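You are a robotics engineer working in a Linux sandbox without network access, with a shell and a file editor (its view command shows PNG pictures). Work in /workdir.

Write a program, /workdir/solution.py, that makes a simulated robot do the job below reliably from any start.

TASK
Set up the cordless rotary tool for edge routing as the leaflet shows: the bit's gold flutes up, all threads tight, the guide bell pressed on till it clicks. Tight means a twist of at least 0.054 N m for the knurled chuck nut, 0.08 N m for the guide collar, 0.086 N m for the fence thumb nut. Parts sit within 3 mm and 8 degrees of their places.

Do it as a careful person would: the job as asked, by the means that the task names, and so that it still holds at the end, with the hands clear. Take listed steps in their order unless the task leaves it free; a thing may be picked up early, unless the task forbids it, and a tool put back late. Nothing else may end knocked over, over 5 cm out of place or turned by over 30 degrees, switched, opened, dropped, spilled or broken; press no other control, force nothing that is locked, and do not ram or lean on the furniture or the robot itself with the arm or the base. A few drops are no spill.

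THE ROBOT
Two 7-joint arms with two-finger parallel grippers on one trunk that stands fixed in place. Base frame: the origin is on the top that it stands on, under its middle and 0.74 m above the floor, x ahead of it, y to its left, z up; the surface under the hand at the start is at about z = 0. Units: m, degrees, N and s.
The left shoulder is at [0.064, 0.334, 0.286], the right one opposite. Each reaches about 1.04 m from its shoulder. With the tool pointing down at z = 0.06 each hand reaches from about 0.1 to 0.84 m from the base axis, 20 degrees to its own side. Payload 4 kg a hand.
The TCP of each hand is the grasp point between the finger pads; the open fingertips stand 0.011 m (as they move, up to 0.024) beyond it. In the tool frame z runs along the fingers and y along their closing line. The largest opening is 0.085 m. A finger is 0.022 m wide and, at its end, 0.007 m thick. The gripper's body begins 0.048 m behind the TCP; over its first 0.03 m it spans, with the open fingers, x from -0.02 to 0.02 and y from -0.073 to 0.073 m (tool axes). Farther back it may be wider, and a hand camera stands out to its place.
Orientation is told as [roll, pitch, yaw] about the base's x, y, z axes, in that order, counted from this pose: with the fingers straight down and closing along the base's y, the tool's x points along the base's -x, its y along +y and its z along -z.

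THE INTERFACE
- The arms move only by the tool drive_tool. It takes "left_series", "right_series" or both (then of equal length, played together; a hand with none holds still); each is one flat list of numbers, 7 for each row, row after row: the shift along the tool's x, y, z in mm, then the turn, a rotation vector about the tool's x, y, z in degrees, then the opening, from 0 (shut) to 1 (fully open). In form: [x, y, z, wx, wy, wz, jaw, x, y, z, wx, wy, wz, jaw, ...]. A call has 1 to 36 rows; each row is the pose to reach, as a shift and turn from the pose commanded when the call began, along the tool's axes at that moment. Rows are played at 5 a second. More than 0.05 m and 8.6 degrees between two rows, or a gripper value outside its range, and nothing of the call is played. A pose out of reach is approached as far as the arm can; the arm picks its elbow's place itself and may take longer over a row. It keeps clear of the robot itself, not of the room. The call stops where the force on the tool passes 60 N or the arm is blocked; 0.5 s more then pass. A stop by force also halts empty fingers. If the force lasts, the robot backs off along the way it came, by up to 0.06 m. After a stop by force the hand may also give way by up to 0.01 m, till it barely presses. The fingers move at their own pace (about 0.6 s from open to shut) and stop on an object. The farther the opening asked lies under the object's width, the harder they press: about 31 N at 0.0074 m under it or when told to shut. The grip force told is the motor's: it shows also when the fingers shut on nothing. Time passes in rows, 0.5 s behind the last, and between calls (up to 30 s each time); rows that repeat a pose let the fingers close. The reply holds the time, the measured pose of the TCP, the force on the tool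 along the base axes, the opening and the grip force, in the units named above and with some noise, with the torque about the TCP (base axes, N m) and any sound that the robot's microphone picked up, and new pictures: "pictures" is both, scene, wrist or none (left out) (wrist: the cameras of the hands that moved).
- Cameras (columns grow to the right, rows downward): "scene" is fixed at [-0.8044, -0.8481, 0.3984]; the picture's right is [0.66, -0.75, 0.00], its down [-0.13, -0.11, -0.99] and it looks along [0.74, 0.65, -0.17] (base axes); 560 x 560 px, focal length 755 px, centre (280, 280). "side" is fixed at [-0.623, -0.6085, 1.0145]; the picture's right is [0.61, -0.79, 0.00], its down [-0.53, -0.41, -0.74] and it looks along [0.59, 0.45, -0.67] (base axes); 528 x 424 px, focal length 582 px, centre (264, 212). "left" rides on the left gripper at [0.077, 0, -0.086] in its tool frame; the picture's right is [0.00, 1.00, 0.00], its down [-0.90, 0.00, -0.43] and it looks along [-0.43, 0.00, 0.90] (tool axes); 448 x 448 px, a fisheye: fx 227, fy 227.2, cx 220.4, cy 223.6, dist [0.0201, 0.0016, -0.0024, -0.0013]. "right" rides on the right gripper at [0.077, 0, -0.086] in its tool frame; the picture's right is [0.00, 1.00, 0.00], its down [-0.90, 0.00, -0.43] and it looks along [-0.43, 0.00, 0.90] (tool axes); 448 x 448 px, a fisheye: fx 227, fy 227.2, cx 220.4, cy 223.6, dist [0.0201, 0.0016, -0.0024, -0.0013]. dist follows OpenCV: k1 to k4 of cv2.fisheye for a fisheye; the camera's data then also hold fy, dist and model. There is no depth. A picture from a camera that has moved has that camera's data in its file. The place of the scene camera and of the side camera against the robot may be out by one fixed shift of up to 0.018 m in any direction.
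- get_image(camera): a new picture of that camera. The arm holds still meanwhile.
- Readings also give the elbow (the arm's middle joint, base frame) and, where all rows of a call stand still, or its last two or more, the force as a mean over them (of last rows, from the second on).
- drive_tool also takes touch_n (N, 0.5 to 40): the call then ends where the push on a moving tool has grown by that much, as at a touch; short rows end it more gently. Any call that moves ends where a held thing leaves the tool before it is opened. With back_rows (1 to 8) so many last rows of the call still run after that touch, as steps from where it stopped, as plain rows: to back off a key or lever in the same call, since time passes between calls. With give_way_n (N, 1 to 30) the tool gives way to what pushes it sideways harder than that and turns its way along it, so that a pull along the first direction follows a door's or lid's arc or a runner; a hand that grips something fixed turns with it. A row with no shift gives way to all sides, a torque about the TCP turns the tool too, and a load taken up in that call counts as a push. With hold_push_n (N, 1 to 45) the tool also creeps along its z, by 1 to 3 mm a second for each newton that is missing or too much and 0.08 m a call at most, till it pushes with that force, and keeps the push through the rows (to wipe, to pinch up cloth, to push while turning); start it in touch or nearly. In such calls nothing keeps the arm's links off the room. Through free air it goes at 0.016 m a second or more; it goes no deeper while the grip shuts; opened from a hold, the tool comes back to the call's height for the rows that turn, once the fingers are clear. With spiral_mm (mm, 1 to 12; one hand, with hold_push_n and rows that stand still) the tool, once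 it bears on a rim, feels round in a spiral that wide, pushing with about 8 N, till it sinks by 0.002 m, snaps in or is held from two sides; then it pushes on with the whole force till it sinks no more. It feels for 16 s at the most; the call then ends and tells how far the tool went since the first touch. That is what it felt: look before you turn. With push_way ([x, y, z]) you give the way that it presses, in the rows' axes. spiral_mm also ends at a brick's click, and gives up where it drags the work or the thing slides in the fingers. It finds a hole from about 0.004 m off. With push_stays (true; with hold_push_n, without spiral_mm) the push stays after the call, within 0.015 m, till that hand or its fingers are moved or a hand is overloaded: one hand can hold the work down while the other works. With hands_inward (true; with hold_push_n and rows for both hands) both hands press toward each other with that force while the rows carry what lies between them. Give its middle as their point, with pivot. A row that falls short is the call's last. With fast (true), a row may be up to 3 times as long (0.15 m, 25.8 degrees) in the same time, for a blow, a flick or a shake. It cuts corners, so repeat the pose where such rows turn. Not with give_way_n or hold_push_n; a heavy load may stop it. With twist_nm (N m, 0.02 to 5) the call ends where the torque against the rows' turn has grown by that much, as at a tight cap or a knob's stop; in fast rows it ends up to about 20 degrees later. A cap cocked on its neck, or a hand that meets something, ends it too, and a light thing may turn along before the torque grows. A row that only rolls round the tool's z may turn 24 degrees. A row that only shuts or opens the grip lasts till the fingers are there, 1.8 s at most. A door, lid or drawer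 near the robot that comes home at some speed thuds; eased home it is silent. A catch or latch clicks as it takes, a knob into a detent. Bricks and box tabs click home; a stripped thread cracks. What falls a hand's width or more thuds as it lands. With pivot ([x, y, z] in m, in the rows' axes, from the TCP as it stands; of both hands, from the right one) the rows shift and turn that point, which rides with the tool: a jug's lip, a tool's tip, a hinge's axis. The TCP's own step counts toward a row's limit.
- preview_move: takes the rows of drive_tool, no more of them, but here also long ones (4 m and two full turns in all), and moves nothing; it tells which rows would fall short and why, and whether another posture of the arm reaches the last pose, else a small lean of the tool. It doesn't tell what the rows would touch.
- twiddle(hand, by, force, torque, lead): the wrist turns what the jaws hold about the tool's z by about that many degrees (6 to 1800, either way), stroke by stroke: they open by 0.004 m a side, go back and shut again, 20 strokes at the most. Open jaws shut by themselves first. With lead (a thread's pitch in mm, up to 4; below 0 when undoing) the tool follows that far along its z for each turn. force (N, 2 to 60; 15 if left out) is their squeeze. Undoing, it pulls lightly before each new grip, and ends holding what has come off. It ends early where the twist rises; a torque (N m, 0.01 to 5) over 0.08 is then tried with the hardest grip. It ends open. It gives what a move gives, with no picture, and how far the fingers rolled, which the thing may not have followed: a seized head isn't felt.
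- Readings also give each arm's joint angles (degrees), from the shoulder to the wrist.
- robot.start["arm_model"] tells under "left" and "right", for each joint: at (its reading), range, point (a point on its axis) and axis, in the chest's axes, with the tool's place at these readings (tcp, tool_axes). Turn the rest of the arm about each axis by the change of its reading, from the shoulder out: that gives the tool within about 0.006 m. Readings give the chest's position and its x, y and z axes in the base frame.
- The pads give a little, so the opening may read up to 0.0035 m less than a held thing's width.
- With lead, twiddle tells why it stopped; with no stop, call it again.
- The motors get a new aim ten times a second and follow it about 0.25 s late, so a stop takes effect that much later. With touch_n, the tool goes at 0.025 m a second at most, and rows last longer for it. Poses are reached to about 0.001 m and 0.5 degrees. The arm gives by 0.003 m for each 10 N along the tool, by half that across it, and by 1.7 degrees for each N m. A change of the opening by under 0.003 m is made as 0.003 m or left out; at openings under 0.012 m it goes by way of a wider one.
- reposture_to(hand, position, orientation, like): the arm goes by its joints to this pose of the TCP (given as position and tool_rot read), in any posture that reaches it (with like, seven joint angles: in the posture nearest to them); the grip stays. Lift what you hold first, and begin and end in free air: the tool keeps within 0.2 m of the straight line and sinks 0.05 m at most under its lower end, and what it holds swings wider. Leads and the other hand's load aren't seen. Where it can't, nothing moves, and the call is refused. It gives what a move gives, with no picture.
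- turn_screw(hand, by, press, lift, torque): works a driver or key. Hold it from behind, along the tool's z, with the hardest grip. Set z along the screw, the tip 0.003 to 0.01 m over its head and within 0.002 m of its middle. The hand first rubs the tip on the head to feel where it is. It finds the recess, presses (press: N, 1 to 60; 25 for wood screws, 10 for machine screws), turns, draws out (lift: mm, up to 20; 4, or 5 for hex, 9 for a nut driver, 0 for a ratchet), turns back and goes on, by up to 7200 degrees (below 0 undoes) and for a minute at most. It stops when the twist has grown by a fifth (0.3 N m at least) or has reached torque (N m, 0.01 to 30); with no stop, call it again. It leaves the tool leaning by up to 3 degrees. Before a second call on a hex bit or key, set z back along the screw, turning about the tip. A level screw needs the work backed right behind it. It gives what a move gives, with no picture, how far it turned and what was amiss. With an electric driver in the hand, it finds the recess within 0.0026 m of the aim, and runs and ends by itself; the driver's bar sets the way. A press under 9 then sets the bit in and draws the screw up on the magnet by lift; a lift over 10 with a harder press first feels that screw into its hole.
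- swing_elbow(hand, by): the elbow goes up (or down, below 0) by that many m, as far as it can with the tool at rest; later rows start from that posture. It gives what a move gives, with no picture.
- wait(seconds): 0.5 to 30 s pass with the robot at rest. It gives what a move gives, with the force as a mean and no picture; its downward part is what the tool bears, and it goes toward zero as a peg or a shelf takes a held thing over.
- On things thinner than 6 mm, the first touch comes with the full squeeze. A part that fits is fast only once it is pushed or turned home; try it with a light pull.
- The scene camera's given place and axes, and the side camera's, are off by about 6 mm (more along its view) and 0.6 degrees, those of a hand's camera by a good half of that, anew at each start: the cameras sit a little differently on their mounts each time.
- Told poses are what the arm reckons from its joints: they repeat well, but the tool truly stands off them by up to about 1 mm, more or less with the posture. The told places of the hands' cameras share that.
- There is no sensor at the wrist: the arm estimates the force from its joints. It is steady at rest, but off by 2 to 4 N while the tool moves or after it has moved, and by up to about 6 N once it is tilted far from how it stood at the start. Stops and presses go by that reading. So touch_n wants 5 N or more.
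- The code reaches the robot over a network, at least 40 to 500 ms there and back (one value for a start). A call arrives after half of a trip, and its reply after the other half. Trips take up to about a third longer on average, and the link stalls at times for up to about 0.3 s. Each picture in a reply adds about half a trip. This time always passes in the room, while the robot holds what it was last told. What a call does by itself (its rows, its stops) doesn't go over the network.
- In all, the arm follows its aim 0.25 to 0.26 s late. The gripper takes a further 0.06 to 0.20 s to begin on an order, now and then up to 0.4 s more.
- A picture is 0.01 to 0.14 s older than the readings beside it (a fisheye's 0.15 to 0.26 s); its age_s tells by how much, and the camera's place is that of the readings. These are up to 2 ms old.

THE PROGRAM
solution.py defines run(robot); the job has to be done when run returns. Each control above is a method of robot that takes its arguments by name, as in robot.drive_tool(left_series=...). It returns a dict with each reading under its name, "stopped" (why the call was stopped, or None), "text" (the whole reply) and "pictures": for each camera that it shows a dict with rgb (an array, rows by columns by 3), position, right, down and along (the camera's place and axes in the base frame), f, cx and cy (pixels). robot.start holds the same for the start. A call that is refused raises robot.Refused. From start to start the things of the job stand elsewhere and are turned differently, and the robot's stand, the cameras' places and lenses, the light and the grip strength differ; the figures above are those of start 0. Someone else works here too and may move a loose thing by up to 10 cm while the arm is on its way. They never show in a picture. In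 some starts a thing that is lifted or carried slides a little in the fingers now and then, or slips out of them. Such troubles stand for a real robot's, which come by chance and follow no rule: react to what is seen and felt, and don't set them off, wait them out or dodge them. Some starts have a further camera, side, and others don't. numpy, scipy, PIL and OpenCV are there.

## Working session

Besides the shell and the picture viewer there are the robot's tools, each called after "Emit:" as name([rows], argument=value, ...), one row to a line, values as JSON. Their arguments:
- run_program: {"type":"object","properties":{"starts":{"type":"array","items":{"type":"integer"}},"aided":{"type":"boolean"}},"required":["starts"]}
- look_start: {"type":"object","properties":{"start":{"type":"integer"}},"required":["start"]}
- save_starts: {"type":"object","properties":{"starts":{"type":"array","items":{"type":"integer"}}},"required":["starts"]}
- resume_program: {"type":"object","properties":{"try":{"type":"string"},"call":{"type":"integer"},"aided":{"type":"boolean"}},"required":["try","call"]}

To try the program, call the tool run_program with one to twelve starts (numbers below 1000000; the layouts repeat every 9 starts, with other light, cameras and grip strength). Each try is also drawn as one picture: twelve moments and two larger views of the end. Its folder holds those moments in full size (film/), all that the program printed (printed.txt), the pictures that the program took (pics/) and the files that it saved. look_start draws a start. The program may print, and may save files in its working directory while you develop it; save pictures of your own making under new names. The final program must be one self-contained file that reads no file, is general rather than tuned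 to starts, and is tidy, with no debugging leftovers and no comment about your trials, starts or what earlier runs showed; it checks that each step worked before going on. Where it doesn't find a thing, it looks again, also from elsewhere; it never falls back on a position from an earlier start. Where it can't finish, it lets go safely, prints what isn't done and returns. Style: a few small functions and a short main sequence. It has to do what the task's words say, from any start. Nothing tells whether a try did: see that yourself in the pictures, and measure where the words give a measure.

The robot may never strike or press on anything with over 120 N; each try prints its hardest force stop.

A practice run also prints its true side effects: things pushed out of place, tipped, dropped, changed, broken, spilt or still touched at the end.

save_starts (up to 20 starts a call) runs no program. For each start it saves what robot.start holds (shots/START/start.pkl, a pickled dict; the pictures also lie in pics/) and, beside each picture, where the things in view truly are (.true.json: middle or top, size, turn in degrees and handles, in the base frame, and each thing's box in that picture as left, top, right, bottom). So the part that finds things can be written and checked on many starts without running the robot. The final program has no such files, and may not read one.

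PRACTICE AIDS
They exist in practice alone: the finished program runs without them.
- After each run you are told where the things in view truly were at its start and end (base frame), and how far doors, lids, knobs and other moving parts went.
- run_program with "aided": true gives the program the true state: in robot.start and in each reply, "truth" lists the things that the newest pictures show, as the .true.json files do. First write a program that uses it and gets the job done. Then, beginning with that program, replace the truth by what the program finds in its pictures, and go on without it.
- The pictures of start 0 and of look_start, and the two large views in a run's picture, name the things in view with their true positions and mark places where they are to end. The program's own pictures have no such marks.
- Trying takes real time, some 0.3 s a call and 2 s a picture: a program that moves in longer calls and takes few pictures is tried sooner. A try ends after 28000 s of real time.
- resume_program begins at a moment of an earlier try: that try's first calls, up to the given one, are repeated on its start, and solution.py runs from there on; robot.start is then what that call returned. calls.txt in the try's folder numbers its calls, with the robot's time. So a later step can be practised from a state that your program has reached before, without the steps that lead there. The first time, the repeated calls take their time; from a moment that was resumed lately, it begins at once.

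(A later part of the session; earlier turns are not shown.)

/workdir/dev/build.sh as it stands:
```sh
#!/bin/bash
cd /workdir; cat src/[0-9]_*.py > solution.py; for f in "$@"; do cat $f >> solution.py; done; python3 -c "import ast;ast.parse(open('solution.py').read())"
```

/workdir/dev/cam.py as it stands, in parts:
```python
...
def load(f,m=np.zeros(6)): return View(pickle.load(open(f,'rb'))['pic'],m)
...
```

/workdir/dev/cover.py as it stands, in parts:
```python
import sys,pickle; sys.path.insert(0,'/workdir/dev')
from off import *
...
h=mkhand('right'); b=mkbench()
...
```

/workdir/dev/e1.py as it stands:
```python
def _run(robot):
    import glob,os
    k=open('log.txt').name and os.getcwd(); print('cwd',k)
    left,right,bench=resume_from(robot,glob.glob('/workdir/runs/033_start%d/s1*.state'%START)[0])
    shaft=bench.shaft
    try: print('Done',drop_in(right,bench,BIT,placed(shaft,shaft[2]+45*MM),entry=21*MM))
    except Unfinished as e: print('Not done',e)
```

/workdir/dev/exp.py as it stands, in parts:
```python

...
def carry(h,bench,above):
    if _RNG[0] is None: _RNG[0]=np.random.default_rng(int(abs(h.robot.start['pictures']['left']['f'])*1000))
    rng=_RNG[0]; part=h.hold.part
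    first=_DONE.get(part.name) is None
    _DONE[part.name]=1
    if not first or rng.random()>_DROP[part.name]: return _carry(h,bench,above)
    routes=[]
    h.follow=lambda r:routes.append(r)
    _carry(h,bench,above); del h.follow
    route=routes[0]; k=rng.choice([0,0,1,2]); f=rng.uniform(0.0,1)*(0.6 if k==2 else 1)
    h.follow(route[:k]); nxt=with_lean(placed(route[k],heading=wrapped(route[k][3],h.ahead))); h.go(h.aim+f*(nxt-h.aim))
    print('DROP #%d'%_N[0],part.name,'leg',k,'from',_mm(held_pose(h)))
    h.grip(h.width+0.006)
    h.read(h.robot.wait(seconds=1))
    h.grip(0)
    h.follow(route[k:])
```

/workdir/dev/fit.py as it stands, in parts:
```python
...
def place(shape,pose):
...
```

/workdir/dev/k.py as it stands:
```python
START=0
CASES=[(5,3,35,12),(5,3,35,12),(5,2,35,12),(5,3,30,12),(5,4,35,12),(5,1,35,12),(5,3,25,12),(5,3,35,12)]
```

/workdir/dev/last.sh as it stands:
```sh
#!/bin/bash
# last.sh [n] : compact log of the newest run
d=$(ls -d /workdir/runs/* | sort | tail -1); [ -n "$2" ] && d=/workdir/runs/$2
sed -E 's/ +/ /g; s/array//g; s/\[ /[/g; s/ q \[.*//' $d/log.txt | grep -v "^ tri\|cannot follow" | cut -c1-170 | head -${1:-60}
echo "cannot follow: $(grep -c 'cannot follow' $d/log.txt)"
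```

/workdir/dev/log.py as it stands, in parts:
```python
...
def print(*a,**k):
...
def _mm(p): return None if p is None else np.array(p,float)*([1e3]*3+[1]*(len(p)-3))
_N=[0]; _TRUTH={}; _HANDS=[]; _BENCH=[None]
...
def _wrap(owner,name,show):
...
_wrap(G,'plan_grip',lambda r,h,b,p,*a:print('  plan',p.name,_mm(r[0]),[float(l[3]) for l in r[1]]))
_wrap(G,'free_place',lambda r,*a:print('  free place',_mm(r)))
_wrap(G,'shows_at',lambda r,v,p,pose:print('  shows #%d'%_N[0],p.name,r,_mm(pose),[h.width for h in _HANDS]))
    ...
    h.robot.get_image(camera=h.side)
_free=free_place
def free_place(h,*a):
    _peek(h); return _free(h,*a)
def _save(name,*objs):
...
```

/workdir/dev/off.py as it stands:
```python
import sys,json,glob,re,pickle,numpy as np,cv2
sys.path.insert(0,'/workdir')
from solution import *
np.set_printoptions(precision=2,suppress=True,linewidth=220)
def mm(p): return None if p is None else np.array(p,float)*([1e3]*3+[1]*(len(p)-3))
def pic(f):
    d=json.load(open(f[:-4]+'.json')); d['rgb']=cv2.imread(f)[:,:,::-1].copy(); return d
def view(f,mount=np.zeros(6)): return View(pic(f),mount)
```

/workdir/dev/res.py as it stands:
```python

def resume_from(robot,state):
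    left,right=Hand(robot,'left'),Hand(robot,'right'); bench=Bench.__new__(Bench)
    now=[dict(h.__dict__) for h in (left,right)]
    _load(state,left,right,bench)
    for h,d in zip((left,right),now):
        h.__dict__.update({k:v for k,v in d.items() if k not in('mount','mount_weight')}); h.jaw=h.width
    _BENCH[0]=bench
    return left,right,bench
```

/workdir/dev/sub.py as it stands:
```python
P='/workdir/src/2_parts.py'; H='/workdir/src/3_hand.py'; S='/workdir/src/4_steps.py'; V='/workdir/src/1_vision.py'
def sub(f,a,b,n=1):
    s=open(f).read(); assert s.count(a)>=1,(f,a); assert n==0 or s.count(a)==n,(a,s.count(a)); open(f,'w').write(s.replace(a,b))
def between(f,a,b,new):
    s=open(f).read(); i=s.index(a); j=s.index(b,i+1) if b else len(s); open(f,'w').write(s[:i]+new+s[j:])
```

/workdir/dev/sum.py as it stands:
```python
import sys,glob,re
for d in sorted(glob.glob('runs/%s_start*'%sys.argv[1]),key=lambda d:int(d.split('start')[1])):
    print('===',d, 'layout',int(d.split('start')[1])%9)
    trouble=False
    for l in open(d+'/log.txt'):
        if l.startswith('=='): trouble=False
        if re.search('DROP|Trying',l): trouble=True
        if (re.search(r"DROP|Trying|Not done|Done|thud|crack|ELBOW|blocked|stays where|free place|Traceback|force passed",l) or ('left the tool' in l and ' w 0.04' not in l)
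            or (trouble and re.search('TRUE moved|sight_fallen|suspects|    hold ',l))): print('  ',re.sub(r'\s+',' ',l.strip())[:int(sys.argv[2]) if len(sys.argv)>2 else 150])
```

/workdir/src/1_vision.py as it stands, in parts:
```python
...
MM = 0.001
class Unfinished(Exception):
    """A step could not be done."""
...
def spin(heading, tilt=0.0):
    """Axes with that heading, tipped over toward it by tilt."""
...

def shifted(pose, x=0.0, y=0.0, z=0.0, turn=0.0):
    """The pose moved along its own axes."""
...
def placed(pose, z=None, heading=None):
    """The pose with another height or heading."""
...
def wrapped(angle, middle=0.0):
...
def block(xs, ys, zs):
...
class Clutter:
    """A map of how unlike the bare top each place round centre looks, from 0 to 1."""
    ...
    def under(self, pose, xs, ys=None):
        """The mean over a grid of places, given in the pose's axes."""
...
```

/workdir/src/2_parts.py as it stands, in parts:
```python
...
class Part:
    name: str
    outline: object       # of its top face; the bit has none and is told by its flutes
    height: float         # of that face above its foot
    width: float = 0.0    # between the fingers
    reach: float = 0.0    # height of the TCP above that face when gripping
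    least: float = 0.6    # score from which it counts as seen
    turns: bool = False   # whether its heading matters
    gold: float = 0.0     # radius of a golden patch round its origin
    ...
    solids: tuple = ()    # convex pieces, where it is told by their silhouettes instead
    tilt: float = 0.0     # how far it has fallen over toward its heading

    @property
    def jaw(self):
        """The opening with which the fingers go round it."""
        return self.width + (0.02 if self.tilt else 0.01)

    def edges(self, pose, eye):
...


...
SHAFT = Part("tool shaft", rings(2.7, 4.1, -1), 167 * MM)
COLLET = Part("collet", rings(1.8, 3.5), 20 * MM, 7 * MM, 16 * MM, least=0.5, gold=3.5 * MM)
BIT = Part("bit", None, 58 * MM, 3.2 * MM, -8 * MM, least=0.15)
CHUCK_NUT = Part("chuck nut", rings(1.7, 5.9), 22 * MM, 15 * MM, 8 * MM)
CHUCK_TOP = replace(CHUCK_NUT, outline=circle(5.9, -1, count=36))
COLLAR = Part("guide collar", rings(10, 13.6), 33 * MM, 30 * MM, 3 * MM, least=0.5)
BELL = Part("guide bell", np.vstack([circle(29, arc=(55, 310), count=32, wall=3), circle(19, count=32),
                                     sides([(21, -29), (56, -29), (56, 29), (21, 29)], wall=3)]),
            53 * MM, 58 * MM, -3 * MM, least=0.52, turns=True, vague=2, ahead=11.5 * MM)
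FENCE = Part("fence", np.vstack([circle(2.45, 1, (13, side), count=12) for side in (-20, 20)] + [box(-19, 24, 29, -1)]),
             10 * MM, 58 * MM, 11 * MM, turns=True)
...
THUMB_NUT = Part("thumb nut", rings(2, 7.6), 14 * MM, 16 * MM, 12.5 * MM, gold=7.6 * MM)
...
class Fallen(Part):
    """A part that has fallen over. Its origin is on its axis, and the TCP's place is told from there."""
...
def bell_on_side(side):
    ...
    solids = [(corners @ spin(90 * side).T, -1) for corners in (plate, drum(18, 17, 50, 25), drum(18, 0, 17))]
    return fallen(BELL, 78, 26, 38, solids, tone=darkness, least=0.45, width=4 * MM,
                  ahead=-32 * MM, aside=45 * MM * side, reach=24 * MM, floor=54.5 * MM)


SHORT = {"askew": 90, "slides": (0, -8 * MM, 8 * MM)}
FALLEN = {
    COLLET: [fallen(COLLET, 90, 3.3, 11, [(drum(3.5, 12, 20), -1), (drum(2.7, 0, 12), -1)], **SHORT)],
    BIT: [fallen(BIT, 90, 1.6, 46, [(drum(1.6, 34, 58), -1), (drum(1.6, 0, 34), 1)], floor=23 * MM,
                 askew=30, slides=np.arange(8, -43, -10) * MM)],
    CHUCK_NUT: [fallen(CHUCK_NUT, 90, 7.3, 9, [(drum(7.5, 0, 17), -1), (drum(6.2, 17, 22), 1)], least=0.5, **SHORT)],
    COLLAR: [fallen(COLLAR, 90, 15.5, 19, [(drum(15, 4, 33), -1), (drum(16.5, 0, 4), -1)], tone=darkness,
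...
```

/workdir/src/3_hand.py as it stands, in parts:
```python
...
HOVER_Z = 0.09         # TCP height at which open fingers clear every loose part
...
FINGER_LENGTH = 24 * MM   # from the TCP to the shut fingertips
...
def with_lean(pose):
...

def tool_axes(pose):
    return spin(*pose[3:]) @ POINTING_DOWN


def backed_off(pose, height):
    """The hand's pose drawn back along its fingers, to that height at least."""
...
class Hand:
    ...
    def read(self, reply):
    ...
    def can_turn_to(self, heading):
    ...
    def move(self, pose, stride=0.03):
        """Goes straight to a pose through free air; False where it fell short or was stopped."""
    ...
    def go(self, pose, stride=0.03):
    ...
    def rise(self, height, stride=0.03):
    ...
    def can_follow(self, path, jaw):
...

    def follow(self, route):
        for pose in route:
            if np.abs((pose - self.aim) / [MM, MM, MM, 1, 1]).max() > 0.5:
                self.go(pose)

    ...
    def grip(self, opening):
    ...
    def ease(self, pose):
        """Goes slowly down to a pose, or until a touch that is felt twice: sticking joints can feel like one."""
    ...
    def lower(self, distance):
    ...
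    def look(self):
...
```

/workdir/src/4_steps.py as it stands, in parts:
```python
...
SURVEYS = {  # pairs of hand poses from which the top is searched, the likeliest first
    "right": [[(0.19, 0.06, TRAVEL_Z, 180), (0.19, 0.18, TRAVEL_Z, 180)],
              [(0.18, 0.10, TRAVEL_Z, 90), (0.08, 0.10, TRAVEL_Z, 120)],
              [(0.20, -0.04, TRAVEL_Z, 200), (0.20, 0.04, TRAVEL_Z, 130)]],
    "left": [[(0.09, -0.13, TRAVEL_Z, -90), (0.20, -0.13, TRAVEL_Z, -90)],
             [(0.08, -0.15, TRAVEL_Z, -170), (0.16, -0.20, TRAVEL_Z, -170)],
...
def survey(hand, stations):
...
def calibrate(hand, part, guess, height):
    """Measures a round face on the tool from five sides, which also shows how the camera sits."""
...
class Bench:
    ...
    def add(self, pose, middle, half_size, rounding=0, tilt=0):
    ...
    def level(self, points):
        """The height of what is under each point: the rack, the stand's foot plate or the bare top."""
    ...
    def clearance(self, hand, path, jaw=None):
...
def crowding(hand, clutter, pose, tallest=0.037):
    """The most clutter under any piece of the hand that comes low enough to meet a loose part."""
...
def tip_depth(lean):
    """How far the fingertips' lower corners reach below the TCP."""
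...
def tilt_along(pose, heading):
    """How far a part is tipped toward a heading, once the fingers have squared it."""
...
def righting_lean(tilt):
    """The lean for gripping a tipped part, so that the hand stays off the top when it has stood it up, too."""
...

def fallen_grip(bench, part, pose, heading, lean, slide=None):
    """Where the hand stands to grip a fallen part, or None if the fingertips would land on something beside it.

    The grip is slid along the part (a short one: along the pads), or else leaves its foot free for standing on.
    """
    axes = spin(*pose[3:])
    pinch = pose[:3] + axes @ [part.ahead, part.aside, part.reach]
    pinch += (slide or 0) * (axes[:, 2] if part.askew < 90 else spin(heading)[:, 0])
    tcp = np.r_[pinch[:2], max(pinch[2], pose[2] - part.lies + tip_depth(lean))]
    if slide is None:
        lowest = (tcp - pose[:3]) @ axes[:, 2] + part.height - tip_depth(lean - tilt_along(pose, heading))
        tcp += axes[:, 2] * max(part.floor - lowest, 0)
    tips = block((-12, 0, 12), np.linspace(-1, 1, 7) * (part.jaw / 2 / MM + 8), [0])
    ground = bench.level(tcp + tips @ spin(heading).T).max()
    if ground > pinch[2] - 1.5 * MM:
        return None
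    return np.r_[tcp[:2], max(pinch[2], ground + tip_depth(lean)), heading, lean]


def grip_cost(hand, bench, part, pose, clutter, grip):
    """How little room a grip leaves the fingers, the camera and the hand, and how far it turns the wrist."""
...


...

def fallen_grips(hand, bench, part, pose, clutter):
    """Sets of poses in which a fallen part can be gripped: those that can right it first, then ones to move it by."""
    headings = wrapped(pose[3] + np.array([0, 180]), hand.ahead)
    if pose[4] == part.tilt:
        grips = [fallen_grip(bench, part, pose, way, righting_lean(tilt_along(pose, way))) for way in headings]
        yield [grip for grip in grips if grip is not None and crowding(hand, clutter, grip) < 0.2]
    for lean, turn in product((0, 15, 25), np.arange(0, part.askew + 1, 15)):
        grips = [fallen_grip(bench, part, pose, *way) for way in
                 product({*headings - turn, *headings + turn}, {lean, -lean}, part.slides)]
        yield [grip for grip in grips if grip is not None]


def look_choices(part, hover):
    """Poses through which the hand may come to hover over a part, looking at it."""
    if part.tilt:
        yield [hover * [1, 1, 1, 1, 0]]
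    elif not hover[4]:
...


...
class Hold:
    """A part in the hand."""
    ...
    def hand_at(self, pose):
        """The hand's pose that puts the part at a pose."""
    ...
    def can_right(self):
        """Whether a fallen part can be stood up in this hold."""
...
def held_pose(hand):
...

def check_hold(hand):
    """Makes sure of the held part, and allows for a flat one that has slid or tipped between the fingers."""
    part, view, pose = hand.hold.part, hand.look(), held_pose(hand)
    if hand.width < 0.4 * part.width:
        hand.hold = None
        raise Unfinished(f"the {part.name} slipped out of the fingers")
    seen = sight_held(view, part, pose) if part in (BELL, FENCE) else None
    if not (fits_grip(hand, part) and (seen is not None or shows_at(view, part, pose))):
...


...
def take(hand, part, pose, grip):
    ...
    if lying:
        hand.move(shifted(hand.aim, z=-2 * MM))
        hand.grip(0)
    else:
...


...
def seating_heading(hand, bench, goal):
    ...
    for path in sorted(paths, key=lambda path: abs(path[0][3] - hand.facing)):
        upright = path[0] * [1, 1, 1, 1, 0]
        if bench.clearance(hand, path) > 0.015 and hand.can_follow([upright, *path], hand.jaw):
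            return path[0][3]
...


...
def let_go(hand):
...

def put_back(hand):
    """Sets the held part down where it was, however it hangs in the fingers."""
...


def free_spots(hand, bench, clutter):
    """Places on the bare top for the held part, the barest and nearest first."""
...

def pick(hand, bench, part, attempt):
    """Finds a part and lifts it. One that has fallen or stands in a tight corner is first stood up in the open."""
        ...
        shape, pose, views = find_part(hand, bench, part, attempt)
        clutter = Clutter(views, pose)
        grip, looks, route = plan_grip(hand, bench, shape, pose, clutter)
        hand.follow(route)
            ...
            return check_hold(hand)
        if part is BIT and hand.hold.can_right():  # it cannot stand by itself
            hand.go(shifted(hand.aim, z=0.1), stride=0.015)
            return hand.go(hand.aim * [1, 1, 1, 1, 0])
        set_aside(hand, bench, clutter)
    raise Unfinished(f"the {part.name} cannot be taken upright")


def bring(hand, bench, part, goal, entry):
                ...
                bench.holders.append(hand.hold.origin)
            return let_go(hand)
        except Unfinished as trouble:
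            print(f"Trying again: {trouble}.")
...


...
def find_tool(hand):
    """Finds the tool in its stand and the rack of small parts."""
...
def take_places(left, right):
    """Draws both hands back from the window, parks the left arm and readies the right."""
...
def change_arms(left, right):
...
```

```bash
cd /workdir && python3 - <<'E'
import sys; sys.path.insert(0,'/workdir/dev')
from sub import *
sub(P,'''        return self.width + (0.02 if self.tilt else 0.01)
''','''        return self.width + self.spare
''')
sub(P,'''    tilt: float = 0.0     # how far it has fallen over toward its heading
''','''    tilt: float = 0.0     # how far it has fallen over toward its heading
    spare: float = 0.01   # how much wider than it the fingers open
''')
sub(P,'''SHORT = {"askew": 90, "slides": (0, -8 * MM, 8 * MM)}''','''SHORT = {"spare": 0.02, "askew": 90, "slides": (0, -8 * MM, 8 * MM)}''')
sub(P,'''least=0.45, width=4 * MM,''','''least=0.45, width=4 * MM, spare=0.018,''')
sub(P,'''floor=23 * MM,
                 askew=30, slides=np.arange(8, -43, -10) * MM)],''','''floor=23 * MM,
                 reach=5 * MM, spare=9 * MM, askew=30, slides=np.arange(-5, -46, -8) * MM)],''')
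between(S,'def fallen_grip(','def grip_cost','''def fallen_grip(bench, part, pose, heading, lean, slide=None):
    """Where the hand stands to grip a fallen part, or None if the fingertips cannot get far enough round it there.

    The grip is slid along the part (a short one: along the pads), or else leaves its foot free for standing on.
    """
    axes = spin(*pose[3:])
    pinch = pose[:3] + axes @ [part.ahead, part.aside, part.reach]
    pinch += (slide or 0) * (axes[:, 2] if part.askew < 90 else spin(heading)[:, 0])
    tcp = pinch + [0, 0, max(tip_depth(lean) - max(part.lies, 6 * MM), 0)]
    if slide is None:
        lowest = (tcp - pose[:3]) @ axes[:, 2] + part.height - tip_depth(lean - tilt_along(pose, heading))
        tcp += axes[:, 2] * max(part.floor - lowest, 0)
    tips = block(np.linspace(-11, 11, 5), np.linspace(-1, 1, 7) * (part.jaw / 2 / MM + 8), [FINGER_LENGTH / MM])
    tips = tips @ tool_axes([*tcp, heading, lean]).T
    tcp[2] = max(tcp[2], *bench.level(tcp + tips) - tips[:, 2])
    bite = pinch[2] - tcp[2] + tip_depth(lean)  # flat fingertips ride over a thin part, their corners don't
    return np.r_[tcp, heading, lean] if bite > (1.5 if lean else 3) * MM else None


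''')
sub(S,"        hand.move(shifted(hand.aim, z=-2 * MM))\n        hand.grip(0)","        hand.move(shifted(hand.aim, z=-4 * MM))\n        hand.grip(0)")
sub(S,"for lean, turn in product((0, 15, 25), np.arange","for lean, turn in product((0, 17, 27), np.arange")
E
dev/build.sh dev/log.py dev/res.py dev/k.py dev/e1.py
```

```text
(no output)
```

Emit:
resume_program(try="033_start0", call=154, aided=true)

```text
start 0: the program ran to its end; ended at 468 s after 186 calls; force stops 0; side effects: none; picture: runs/043_start0/film.png
truly, at the start (base frame, m): collet middle [0.155, 0.08, 0.023], turned -90.0 degrees; fluted trimming bit middle [0.155, 0.13, 0.041], turned -90.0 degrees; edge fence middle [0.3, -0.306, 0.009], turned -117.0 degrees; knurled chuck nut middle [0.166, 0.168, 0.023], turned -89.0 degrees; guide collar middle [0.065, 0.132, 0.017], turned -57.0 degrees; guide bell middle [0.162, -0.203, 0.036], turned -87.0 degrees; fence thumb nut middle [0.037, -0.115, 0.007], turned -107.0 degrees; fence thumb nut middle [0.08, -0.207, 0.007], turned -65.0 degrees; edge guide leaflet middle [0.311, 0.076, 0.133], turned -97.0 degrees; cordless rotary tool middle [0.125, -0.05, 0.087], turned -90.0 degrees; sander leaflet middle [0.339, -0.65, 0.133], turned -90.0 degrees
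truly, at the end (base frame, m): collet middle [0.125, -0.05, 0.165], turned -112.0 degrees; fluted trimming bit middle [0.148, 0.027, 0.002], turned 83.0 degrees; edge fence middle [0.3, -0.306, 0.009], turned -117.0 degrees; knurled chuck nut middle [0.166, 0.168, 0.023], turned -89.0 degrees; guide collar middle [0.065, 0.132, 0.017], turned -57.0 degrees; guide bell middle [0.162, -0.203, 0.036], turned -87.0 degrees; fence thumb nut middle [0.037, -0.115, 0.007], turned -107.0 degrees; fence thumb nut middle [0.08, -0.207, 0.007], turned -65.0 degrees; edge guide leaflet middle [0.311, 0.076, 0.133], turned -97.0 degrees; cordless rotary tool middle [0.125, -0.05, 0.087], turned -90.0 degrees; blue t-shirt middle [0.064, 0.567, 0.032], its own corners (two of the hem, then the upper outer ends) [[0.059, 0.646, 0.001], [0.068, 0.574, 0.001], [-0.034, 0.517, 0.001], [0.141, 0.622, 0.001]], the middle of its top edge [0.042, 0.483, 0.005], 20% lying open
Not done the bit could not be put in its place
```

```bash
cd /workdir && sed -i 's/grep -v "^ tri\\|cannot follow"/grep -v "^ tri\\|cannot follow\\|: touch$\\|^ shows\\|^ spot\\|^ settle"/' dev/last.sh; dev/last.sh 70
```

```text
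cwd /workdir/runs/043_start0
 suspects #11 bit [([162.08, -2. , 4.6 ]), ([192.08, -87. , 4.6 ]), ([192.08, -72. , 4.6 ])]
 sight_fallen #21 bit [162.08 -2. 4.6 ] (90, 0.0, ([160.67, 1.73, 9.92, -58.63, 81.47]))
 plan bit [152.43 15.24 32.17 106.37 17. ] [106.36983982387278]
 ease [152.43 15.24 26.17 106.37 17. ] [152.6 15.5 32.2]
 shut 0.0033 [152.2 16.6 30.9] [-2.3, 0.4, 8.4]
 hold bit 90 [-9.95 0. 24.87] lean 98.46923439005187
 ! #40 t=252 r [152.9 15.1 81.4] [-0.4, 0.3, -1.2] w 0.0 stopped in row 4 (right hand): the held thing left the tool; the commanded pose is now the measured one
 SHORT [152.44 15.28 88.2 106.37 17. ] [152.9 15.1 81.4] [66.3, 38.0, -21.4, 106.3, 22.8, 56.2, 5.5]
 TRUE moved fluted trimming bit [148. 27. 2.] yaw 83.0 tilt 90
Trying again: there is no room to set the bit down.
 ease [155.69 17.99 26.79 106.37 17. ] [156.2 18.1 30.2]
 lower [-0.3, 1.7, 0.0] top [160.96 2.08 9.27 106.37]
 suspects #62 bit [([157.89, 26.5 , 4.6 ]), ([171.89, 24.5 , 4.6 ]), ([190.89, -97.5 , 4.6 ])]
 sight_fallen #72 bit [157.89 26.5 4.6 ] (90, 0.0, ([166. , 24.23, 1.6 , -7.18, 90. ]))
Trying again: the bit is where the hand cannot get at it.
 suspects #82 bit [([159.99, 24.79, 4.6 ]), ([173.99, 22.79, 4.6 ])]
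 sight_fallen #91 bit [159.99 24.79 4.6 ] (90, 0.0, ([165.52, 24.16, 1.6 , -7.47, 90. ]))
Trying again: the bit is where the hand cannot get at it.
 suspects #101 bit [([160.44, 24.55, 4.6 ]), ([174.44, 23.55, 4.6 ])]
 sight_fallen #110 bit [160.44 24.55 4.6 ] (90, 0.0, ([165.42, 24.08, 1.6 , -7.37, 90. ]))
Trying again: the bit is where the hand cannot get at it.
 suspects #120 bit [([167.45, 24.16, 4.6 ]), ([154.45, 28.16, 4.6 ])]
 sight_fallen #129 bit [167.45 24.16 4.6 ] (90, 0.0, ([165.46, 24.2 , 1.6 , -7.32, 90. ]))
Trying again: the bit is where the hand cannot get at it.
 suspects #139 bit [([166.21, 24.46, 4.6 ])]
 sight_fallen #148 bit [166.21 24.46 4.6 ] (90, 0.0, ([165.59, 24.14, 1.6 , -7.12, 90. ]))
Trying again: the bit is where the hand cannot get at it.
 suspects #158 bit [([158.93, 23.59, 4.6 ]), ([172.93, 22.59, 4.6 ]), ([167.93, 164.59, 4.6 ])]
 sight_fallen #167 bit [158.93 23.59 4.6 ] (90, 0.0, ([165.56, 24.13, 1.6 , -6.97, 90. ]))
Trying again: the bit is where the hand cannot get at it.
 suspects #177 bit [([159.68, 23.34, 4.6 ]), ([173.68, 23.34, 4.6 ])]
 sight_fallen #186 bit [159.68 23.34 4.6 ] (90, 0.0, ([165.38, 24.09, 1.6 , -7.24, 90. ]))
Trying again: the bit is where the hand cannot get at it.
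Not done the bit could not be put in its place
maxrss MB 586 cpu 87
cannot follow: 0
```

```bash
cd /workdir && ls runs/043_start0/pics | head -8 | tr '\n' ' '; dev/build.sh; cat > dev/t10.py <<'E'
import sys; sys.path.insert(0,'/workdir/dev')
from cover import *
del Fallen.jaw
st=pickle.load(open('/workdir/runs/033_start0/s106.state','rb'))
b.__dict__.update(st[2]); h.mount=st[1]['mount']
fs=sorted(glob.glob('/workdir/runs/043_start0/pics/*_right.png'))[:2]
views=[view(f,h.mount) for f in fs]
pose=np.r_[0.16067,0.00173,0.00992,-58.63,81.47]
cl=Clutter(views,pose)
h.aim=np.r_[0.1524,0.0153,0.088,106.37,17]; h.width=0.003
h.hold=Hold(FALLEN[BIT][0],np.r_[pose[:3],106.37,-81.47],np.r_[-9.95,0,24.87]*MM,98.5)
sp=free_spots(h,b,cl); print(len(sp),[mm(s[:3])[:2] for s in sp[:30]])
im=(255*(1-cl.map))[::-1,::-1].astype(np.uint8); cv2.imwrite('/workdir/dev/a.png',cv2.resize(im,None,fx=2,fy=2))
E
python3 dev/t10.py
```

```text
184_right.json 184_right.png 193_right.json 193_right.png 196_right.json 196_right.png 204_right.json 204_right.png 32 [array([100.67, 161.73]), array([100.67, 181.73]), array([-39.33, 141.73]), array([100.67, 121.73]), array([100.67, 141.73]), array([100.67, 201.73]), array([ 20.67, 161.73]), array([-19.33, 161.73]), array([-39.33, 161.73]), array([  0.67, 181.73]), array([ 40.67, 181.73]), array([  0.67, 161.73]), array([ 20.67, 141.73]), array([ 60.67, 181.73]), array([-19.33, 181.73]), array([ 20.67, 181.73]), array([ 80.67, 181.73]), array([-19.33, 141.73]), array([  0.67, 141.73]), array([ 20.67, 201.73]), array([  0.67, 201.73]), array([ 40.67, 161.73]), array([120.67, 101.73]), array([120.67, 121.73]), array([120.67, 141.73]), array([-19.33, 201.73]), array([-39.33, 181.73]), array([120.67, 201.73]), array([120.67, 161.73]), array([ 80.67, 161.73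])]
```

View /workdir/dev/a.png

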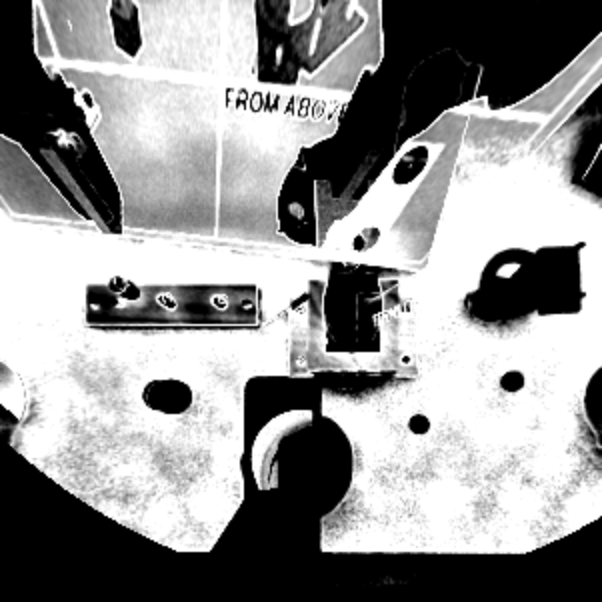

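```bash
cd /workdir && python3 - <<'E'
import sys; sys.path.insert(0,'/workdir/dev')
from sub import *
between(S,'def free_place','def pick(','''def ways_down(hand, spot_at):
    """Ways to set the held part down at a spot: the hand's route, and its pose for the next grip.

    A fallen part ends standing, or lying so that the next grip can right it.
    """
    hold, part = hand.hold, hand.hold.part
    tilt = np.copysign(part.tilt, hold.origin[4]) if part.tilt and not hold.can_right() else 0
    headings = hand.ahead + np.arange(-150, 151, 20) if part.tilt else [hold.origin[3]]
    for heading in sorted(headings, key=lambda heading: abs(heading - hand.facing)):
        down = hold.hand_at(np.r_[spot_at[:2], part.lies if tilt else part.height, heading, tilt])
        above = placed(down, z=hand.aim[2])
        route = [np.r_[above[:3], hand.aim[3:]], upright(placed(above, heading=hand.aim[3])), upright(above), above]
        if not tilt:
            yield [*route, down] if part.tilt else [above, down], down
        for way in (1, -1) if tilt else ():
            regrip = np.r_[spot_at[:2], 0.026, wrapped(heading + 90 * (1 - way), hand.ahead), righting_lean(way * tilt)]
            yield [*route, down], regrip


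def plan_set_down(hand, bench, clutter):
    """A clear route that takes the held part to the bare top, with room to grip it anew."""
    for tallest, spot_at in product((0.075, 0.037), free_spots(hand, bench, clutter)):
        for route, regrip in ways_down(hand, spot_at):
            if (hand.can_turn_to(regrip[3])
                    and all(crowding(hand, clutter, pose, tallest) < 0.15 for pose in (route[-1], regrip))
                    and bench.clearance(hand, [backed_off(regrip, 0.1), regrip], hand.hold.part.jaw) > 7 * MM
                    and bench.clearance(hand, [hand.aim, *route], hand.width) > 2 * MM
                    and hand.can_follow([*route, route[-2], upright(route[-2]), regrip], hand.jaw)):
                return route
    raise Unfinished(f"there is no room to set the {hand.hold.part.name} down")


def set_aside(hand, bench, clutter):
    """Takes the held part to a free place. A standing one, held only by a corner, goes just above the top."""
    *route, down = plan_set_down(hand, bench, clutter)
    hand.follow(route, stride=0.015)
    feel_hold(hand)
    hand.go(shifted(down, z=5 * MM), stride=0.015)
    hand.lower(9 * MM)
    let_go(hand)
    hand.rise(HOVER_Z + 0.02)
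    hand.go(upright(hand.aim))


''')
sub(S,'''        if part is BIT and hand.hold.can_right():  # it cannot stand by itself
            hand.go(shifted(hand.aim, z=0.1), stride=0.015)
            return hand.go(hand.aim * [1, 1, 1, 1, 0])
        set_aside(hand, bench, clutter)
''','''        hand.go(shifted(hand.aim, z=0.01 if shape.tilt else 5 * MM), stride=0.003)
        if shape.tilt:
            hand.rise(hand.aim[2] + 0.06, stride=0.015)
        feel_hold(hand)
        if part is BIT and hand.hold.can_right():  # it cannot stand by itself
            return hand.go(upright(hand.aim))
        set_aside(hand, bench, clutter)
''')
sub(S,'''def check_hold(hand):
    """Makes sure of the held part, and allows for a flat one that has slid or tipped between the fingers."""
    part, view, pose = hand.hold.part, hand.look(), held_pose(hand)
    if hand.width < 0.4 * part.width:
        hand.hold = None
        raise Unfinished(f"the {part.name} slipped out of the fingers")
''','''def feel_hold(hand):
    """Makes sure that the fingers have not shut on nothing."""
    part = hand.hold.part
    if hand.width < 0.4 * part.width:
        hand.hold = None
        raise Unfinished(f"the {part.name} slipped out of the fingers")


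def check_hold(hand):
    """Makes sure of the held part, and allows for a flat one that has slid or tipped between the fingers."""
    part, view, pose = hand.hold.part, hand.look(), held_pose(hand)
    feel_hold(hand)
''')
sub(S,"yield [hover * [1, 1, 1, 1, 0]]","yield [upright(hover)]")
sub(S,'''        upright = path[0] * [1, 1, 1, 1, 0]
        if bench.clearance(hand, path) > 0.015 and hand.can_follow([upright, *path], hand.jaw):''','''        if bench.clearance(hand, path) > 0.015 and hand.can_follow([upright(path[0]), *path], hand.jaw):''')
sub(H,'''def tool_axes(pose):''','''def upright(pose):
    return np.r_[pose[:4], 0]


def tool_axes(pose):''')
sub(H,'''    def follow(self, route):
        for pose in route:
            if np.abs((pose - self.aim) / [MM, MM, MM, 1, 1]).max() > 0.5:
                self.go(pose)''','''    def follow(self, route, stride=0.03):
        for pose in route:
            if np.abs((pose - self.aim) / [MM, MM, MM, 1, 1]).max() > 0.5:
                self.go(pose, stride)''')
# deeper bites first
sub(S,'def fallen_grip(bench, part, pose, heading, lean, slide=None):','def fallen_grip(bench, part, pose, least_bite, heading, lean, slide=None):')
sub(S,"if bite > (1.5 if lean else 3) * MM else None","if bite > max(least_bite, 0 if lean else 3 * MM) else None")
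between(S,'def fallen_grips','def look_choices','''def fallen_grips(hand, bench, part, pose, clutter):
    """Sets of poses in which a fallen part can be gripped: those that can right it first, then ones to move it by."""
    headings = wrapped(pose[3] + np.array([0, 180]), hand.ahead)
    if pose[4] == part.tilt:
        grips = [fallen_grip(bench, part, pose, 1.5 * MM, heading, righting_lean(tilt_along(pose, heading)))
                 for heading in headings]
        yield [grip for grip in grips if grip is not None and crowding(hand, clutter, grip) < 0.2]
    for bite, lean, turn in product((3 * MM, 1.5 * MM), (0, 17, 27), np.arange(0, part.askew + 1, 15)):
        ways = product({*wrapped(np.r_[headings - turn, headings + turn], hand.ahead)}, {lean, -lean}, part.slides)
        grips = [fallen_grip(bench, part, pose, bite, *way) for way in ways]
        yield [grip for grip in grips if grip is not None]


''')
s=open('/workdir/dev/log.py').read()
s=s.replace("_wrap(G,'free_place',lambda r,*a:print('  free place',_mm(r)))","_wrap(G,'plan_set_down',lambda r,*a:print('  free place #%d'%_N[0],_mm(r[-1])))")
s=s.replace("""_free=free_place
def free_place(h,*a):""","""_free=plan_set_down
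def plan_set_down(h,*a):""")
open('/workdir/dev/log.py','w').write(s)
s=open('/workdir/dev/exp.py').read()
s=s.replace("int(abs(h.robot.start['pictures']['left']['f'])*1000)","int(h.robot.start['pictures']['left']['rgb'].astype(np.int64).sum())").replace("h.follow=lambda r:","h.follow=lambda r,*a:")
open('/workdir/dev/exp.py','w').write(s)
E
echo START=3 > dev/k.py; dev/build.sh dev/log.py dev/res.py dev/k.py dev/e1.py
```

```text
(no output)
```

Emit:
resume_program(try="033_start3", call=154, aided=true)

```text
start 3: the program ran to its end; ended at 537 s after 205 calls; force stops 1, the hardest at 60 N; side effects: none; picture: runs/044_start3/film.png
truly, at the start (base frame, m): collet middle [0.155, 0.08, 0.023], turned -90.0 degrees; fluted trimming bit middle [0.155, 0.13, 0.041], turned -90.0 degrees; edge fence middle [0.266, -0.3, 0.009], turned -76.0 degrees; knurled chuck nut middle [0.161, 0.157, 0.023], turned -94.0 degrees; guide collar middle [0.064, 0.118, 0.017], turned -86.0 degrees; guide bell middle [0.132, -0.179, 0.036], turned -94.0 degrees; fence thumb nut middle [0.058, -0.206, 0.007], turned -110.0 degrees; fence thumb nut middle [-0.011, -0.187, 0.007], turned -78.0 degrees; edge guide leaflet middle [0.295, 0.155, 0.133], turned -91.0 degrees; sander leaflet middle [0.339, -0.65, 0.133], turned -90.0 degrees; cordless rotary tool middle [0.125, -0.05, 0.087], turned -90.0 degrees; worn sanding sleeve middle [0.125, -0.74, 0.117], turned -90.0 degrees; scrap tray middle [0.115, -0.52, 0.015], turned -90.0 degrees
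truly, at the end (base frame, m): collet middle [0.125, -0.05, 0.165], turned -108.0 degrees; fluted trimming bit middle [0.125, -0.05, 0.183], turned -58.0 degrees; edge fence middle [0.266, -0.3, 0.009], turned -76.0 degrees; knurled chuck nut middle [0.161, 0.157, 0.023], turned -94.0 degrees; guide collar middle [0.074, 0.11, 0.017], turned -88.0 degrees; guide bell middle [0.132, -0.179, 0.036], turned -94.0 degrees; fence thumb nut middle [0.058, -0.206, 0.007], turned -110.0 degrees; fence thumb nut middle [-0.011, -0.187, 0.007], turned -78.0 degrees; cordless rotary tool middle [0.125, -0.05, 0.087], turned -90.0 degrees; edge guide leaflet middle [0.295, 0.155, 0.133], turned -91.0 degrees; blue t-shirt middle [0.064, 0.567, 0.032], its own corners (two of the hem, then the upper outer ends) [[0.059, 0.646, 0.001], [0.069, 0.574, 0.001], [-0.034, 0.517, 0.001], [0.141, 0.622, 0.001]], the middle of its top edge [0.042, 0.483, 0.005], 20% lying open
Not done the right hand could not get to its place
```

```bash
cd /workdir && dev/last.sh 50
```

```text
cwd /workdir/runs/044_start3
 suspects #11 bit [([169.86, 15.76, 4.6 ]), ([134.86, 135.76, 4.6 ]), ([134.86, 190.76, 4.6 ])]
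 sight_fallen #21 bit [169.86 15.76 4.6 ] (90, 0.0, ([171.61, 12.25, 5.01, -55.25, 101.31]))
 plan bit [158.19 31.59 29.88 124.75 17. ] [124.75333310352019]
 ease [158.19 31.59 23.88 124.75 17. ] [157.7 31.6 27.4]
 shut 0.0033 [157.4 32.9 26. ] [1.2, 1.8, 13.6]
 hold bit 90 [-17.74 -0. 27.46] lean 118.30993247402021
 TRUE in hand fluted trimming bit [-1.8 0.23 19.06] tilt 104 yaw -269.75333310352016 w 0.0033
Trying again: there is no room to set the bit down.
 ease [157.84 32.83 22.09 124.75 17. ] [157.4 32.9 26.2]
 lower [2.0, 1.4, 1.9] top [171.61 12.29 5.17 124.75]
 suspects #64 bit [([170.04, 13.78, 4.6 ]), ([135.04, 111.78, 4.6 ]), ([155.04, 130.78, 4.6 ])]
 sight_fallen #74 bit [170.04 13.78 4.6 ] (90, 0.0, ([170.93, 11.97, 4.6 , -56.83, 104.04]))
 plan bit [158.19 31.46 30.59 123.17 17. ] [123.16759256497002]
 ease [158.19 31.46 24.59 123.17 17. ] [158.1 31.1 27.6]
 shut 0.0033 [156.1 32.2 26.1] [-0.7, 0.1, 14.3]
 hold bit 90 [-17.58 0. 27.95] lean 121.03624346792648
 TRUE in hand fluted trimming bit [-2.47 -0.36 20.01] tilt 104 yaw -266.16759256497005 w 0.0033
Trying again: there is no room to set the bit down.
 ease [157.7 33.11 22.19 123.17 17. ] [157. 33.2 26.2]
 lower [2.5, 1.4, 2.6] top [170.68 12.21 4.7 123.17]
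 suspects #111 bit [([169.56, 13.94, 4.6 ]), ([156.56, 158.94, 4.6 ]), ([133.56, 157.94, 4.6 ])]
 sight_fallen #120 bit [169.56 13.94 4.6 ] (90, 0.0, ([169.88, 12.27, 4.6 , -58.59, 104.04]))
 plan bit [157.74 32.14 30.59 121.41 17. ] [121.41063614271962]
 ease [157.74 32.14 24.59 121.41 17. ] [157.5 31.7 27.3]
 shut 0.0033 [157.6 33.8 26.1] [0.3, 1.0, 15.5]
 hold bit 90 [-17.26 -0. 27.89] lean 121.03624346792648
 TRUE in hand fluted trimming bit [-1.66 0.13 19.03] tilt 104 yaw -266.4106361427196 w 0.0033
 free place #140 [48.63 129.93 16.6 -50. 31.04]
 ease [48.63 129.93 12.6 -50. 31.04] [47.3 130.2 26.2]
 lower [-1.1, 1.5, 4.5] top [28.43 152.53 11.33 -50. ]
 TRUE moved fluted trimming bit [38. 136. 2.] yaw -145.0 tilt 90
 TRUE moved guide collar [74. 110. 17.] yaw -88.0 tilt 0
 suspects #162 bit [([30.71, 146.48, 4.6 ]), ([22.71, 157.48, 4.6 ]), ([155.71, 156.48, 4.6 ])]
 sight_fallen #171 bit [30.71 146.48 4.6 ] (90, 0.0, ([27.59, 149.75, 1.6 , 125.17, 90. ]))
 plan bit [24.71 153.84 25.97 125.17 35. ] [125.16797462688322]
 ease [24.71 153.84 19.97 125.17 35. ] [24.5 153.8 26. ]
 shut 0.0033 [23.7 154.5 25.8] [3.8, 2.7, 9.2]
 hold bit 90 [8.87 0. 23.34] lean -55.0
 seating heading 155.0
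 TRUE in hand fluted trimming bit [-5.24 0.33 33.31] tilt 0 yaw -193.0 w 0.0033
 ! #201 t=533 r [145.9 -60.1 202.3] [-1.3, 0.5, 4.0] w 0.0 stopped in row 11 (right hand): the held thing left the tool; the commanded pose is now the measured one
 ease [146.2 -59.9 202.16 155. -55. ] [146.1 -60.1 202.2]
 lower [-1.3, 0.5, 3.7] top [124.13 -49.95 196.08 155. ]
 ! #204 t=536 r [171. -74.3 224.1] [-2.1, -0.1, 2.6] w 0.0099 the right wrist leant on something, up to 19 N | stops so far: 1, the hardest at 60 N | stopped in row 3 (ri
 SHORT [204.28 -86.99 247.04 155. -55. ] [171. -74.3 224.1] [24.6, 27.3, 1.4, 117.9, -38.5, 81.3, 154.8]
 ! #205 t=537 r [166.4 -79. 229. ] [-1.5, 1.1, 1.7] w 0.0099 the right wrist leant on something, up to 53 N | hardest press of base, trunk or arm so far: 51 N | stops so 
 SHORT [204.28 -86.99 247.04 155. -55. ] [166.4 -79. 229. ] [24.2, 27.2, 1.1, 117.9, -37.8, 82.6, 154.3]
Not done the right hand could not get to its place
maxrss MB 604 cpu 51
cannot follow: 2
```

```bash
cd /workdir && python3 - <<'E'
import sys; sys.path.insert(0,'/workdir/dev')
from sub import *
between(S,'def ways_down','def pick(','''def ways_down(hand, spot_at):
    """Ways to set the held part down at a spot: the hand's route, and its pose for the next grip.

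    A fallen part ends standing, or lying so that the next grip can right it.
    """
    hold, part = hand.hold, hand.hold.part
    tilt = hold.origin[4] if part.tilt and not hold.can_right() else 0
    headings = hand.ahead + np.arange(-150, 151, 20) if part.tilt else [hold.origin[3]]
    for heading in sorted(headings, key=lambda heading: abs(heading - hand.facing)):
        down = hold.hand_at(np.r_[spot_at[:2], part.lies if tilt else part.height, heading, tilt])
        down[2] = max(down[2], tip_depth(down[4]))
        above = placed(down, z=hand.aim[2])
        route = [np.r_[above[:3], hand.aim[3:]], upright(placed(above, heading=hand.aim[3])), upright(above), above]
        if not tilt:
            yield [*route, down] if part.tilt else [above, down], down
        for way in (1, -1) if tilt else ():
            lean = righting_lean(way * np.copysign(part.tilt, tilt))
            yield [*route, down], np.r_[spot_at[:2], down[2], wrapped(heading + 90 * (1 - way), hand.ahead), lean]


def plan_set_down(hand, bench, clutter):
    """A clear route that takes the held part to the bare top, with room to grip it anew."""
    part = hand.hold.part
    length, width = np.linspace(-1, 1, 11) * [[part.height if part.tilt else 0], [part.jaw / 2 + 0.01]]
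    for tallest, spot_at in product((0.075, 0.037), free_spots(hand, bench, clutter)):
        for route, regrip in ways_down(hand, spot_at):
            if (hand.can_turn_to(regrip[3])
                    and clutter.under(placed(spot_at, heading=regrip[3]), length, width) < 0.15
                    and all(crowding(hand, clutter, pose, tallest) < 0.15 for pose in (route[-1], regrip))
                    and bench.clearance(hand, [backed_off(regrip, 0.1), regrip], part.jaw) > 7 * MM
                    and bench.clearance(hand, [hand.aim, *route], hand.width) > 2 * MM
                    and hand.can_follow([*route, route[-2], upright(route[-2]), regrip], hand.jaw)):
                return route
    raise Unfinished(f"there is no room to set the {part.name} down")


def set_aside(hand, bench, clutter):
    """Takes the held part to a free place. A standing one, held only by a corner, goes just above the top."""
    *route, down = plan_set_down(hand, bench, clutter)
    hand.follow(route, stride=0.015)
    feel_hold(hand)
    hand.ease(shifted(down, z=-4 * MM))
    let_go(hand)
    stand_up(hand)


''')
sub(S,'''def put_back(hand):''','''def stand_up(hand):
    """Lifts a leaning hand off what it has set down, and stands it upright."""
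    if abs(hand.aim[4]) > 2:
        hand.go(shifted(hand.aim, z=0.08))
        hand.go(upright(hand.aim))


def put_back(hand):''')
sub(S,'''            return let_go(hand)
''','''            let_go(hand)
            return stand_up(hand)
''')
sub(S,'''        clutter = Clutter(views, pose)
''','''        clutter = Clutter(survey(hand, SURVEYS[hand.side][0]) if shape.tilt else views, pose)
''')
E
cat > dev/exp.py <<'E'

_DROP={'collet':0.7,'bit':0.3,'chuck nut':0.8,'guide collar':0.6,'guide bell':0.7,'fence':0.5,'thumb nut':0.7}
_RNG=[None]; _DONE={}; _BROKEN=[False]; _OUT=[]
_carry=carry
def carry(h,bench,above):
    if _RNG[0] is None: _RNG[0]=np.random.default_rng(int(h.robot.start['pictures']['left']['rgb'].astype(np.int64).sum())+SEED)
    rng=_RNG[0]; part=h.hold.part
    first=_DONE.get(part.name) is None
    _DONE.setdefault(part.name,0)
    if not first or rng.random()>_DROP[part.name]:
        if _BROKEN[0]: raise _Stop()
        return _carry(h,bench,above)
    routes=[]; _DONE[part.name]=1
    h.follow=lambda r,*a:routes.append(r)
    _carry(h,bench,above); del h.follow
    route=routes[0]; k=rng.choice([0,0,0,1,2]); f=rng.uniform(0.0,1)*(0.6 if k==2 else 1)
    h.follow(route[:k]); nxt=with_lean(placed(route[k],heading=wrapped(route[k][3],h.ahead))); h.go(h.aim+f*(nxt-h.aim))
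    print('DROP #%d'%_N[0],part.name,'leg',k,'from',_mm(held_pose(h)))
    h.grip(h.width+0.006)
    h.read(h.robot.wait(seconds=1))
    h.grip(0)
    h.follow(route[k:])
class _Stop(Exception): pass
def _try(h,f,*a,**k):
    part=a[2]
    try: f(*a,**k); r='ok'
    except _Stop:
        r='picked'
        try: put_back(h)
        except Unfinished: h.hold=None
    except Unfinished as e:
        r='FAILED'; print('Gave up',e); _BROKEN[0]=True
    if _DONE.get(part.name): _OUT.append(part.name+' '+r)
    try: h.rise(0.25)
    except Unfinished: pass
def _run(robot):
    left, right = Hand(robot, "left"), Hand(robot, "right")
    take_places(left, right); bench=find_tool(right); shaft=bench.shaft
    for part,z,entry in ((COLLET,8,12),(BIT,45,21),(CHUCK_NUT,15.2,52),(COLLAR,11,67)):
        _save('s%d'%_N[0],left,right,bench); print('==',part.name,_N[0])
        _try(right,bring,right,bench,part,shifted(shaft,z=z*MM),entry*MM)
    change_arms(left,right)
    _BROKEN[0]=True
    try: calibrate(left,CHUCK_TOP,shifted(shaft,z=15*MM),shaft[2]+0.065)
    except Unfinished:
        try: calibrate(left,SHAFT,shaft,shaft[2]+0.05)
        except Unfinished: pass
    for part,z,entry in ((THUMB_NUT,66,6),(FENCE,50,19),(BELL,40,60)):
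        _save('s%d'%_N[0],left,right,bench); print('==',part.name,_N[0])
        _try(left,bring,left,bench,part,shifted(shaft,z=z*MM),entry*MM)
    print('Done',_OUT)
E
sed -i 's/"DROP|Trying|Not done/"DROP|leant|Trying|Not done/; s/|free place|Traceback/|Traceback/; s/thud|crack/crack/; s/TRUE moved|sight_fallen|suspects|    hold /TRUE moved|sight_fallen.*\\\\)$|    hold |free place/' dev/sum.py
python3 - <<'E'
s=open('/workdir/dev/sum.py').read()
s=s.replace("print('  ',re.sub(r'\\s+',' ',l.strip())[:int(sys.argv[2]) if len(sys.argv)>2 else 150])","out(l)")
s=s.replace("for d in sorted","""def out(l):
    l=re.sub(r'\\s+',' ',l.strip()); l=re.sub(r'(\\d)\\.\\d*',r'\\1',l).replace('array','').replace('[ ','[').replace(' ]',']').replace(' ,',',')
    l=l.replace('Trying again: ','AGAIN ').replace('TRUE moved ','T ').replace('fluted trimming ','').replace('knurled ','').replace('fence thumb','thumb')
    if 'slipped out' in l and 'DROP' in last[0]+last[1]: return
    if l in seen: return
    seen.add(l); last[:]=[last[1],l]; print(' ',l[:int(sys.argv[2]) if len(sys.argv)>2 else 130])
last=['','']; seen=set()
for d in sorted""").replace("    trouble=False\n    for","    trouble=False; seen.clear()\n    for")
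open('/workdir/dev/sum.py','w').write(s)
E
echo SEED=0 > dev/k.py; dev/build.sh dev/log.py dev/k.py dev/exp.py
```

```text
(no output)
```

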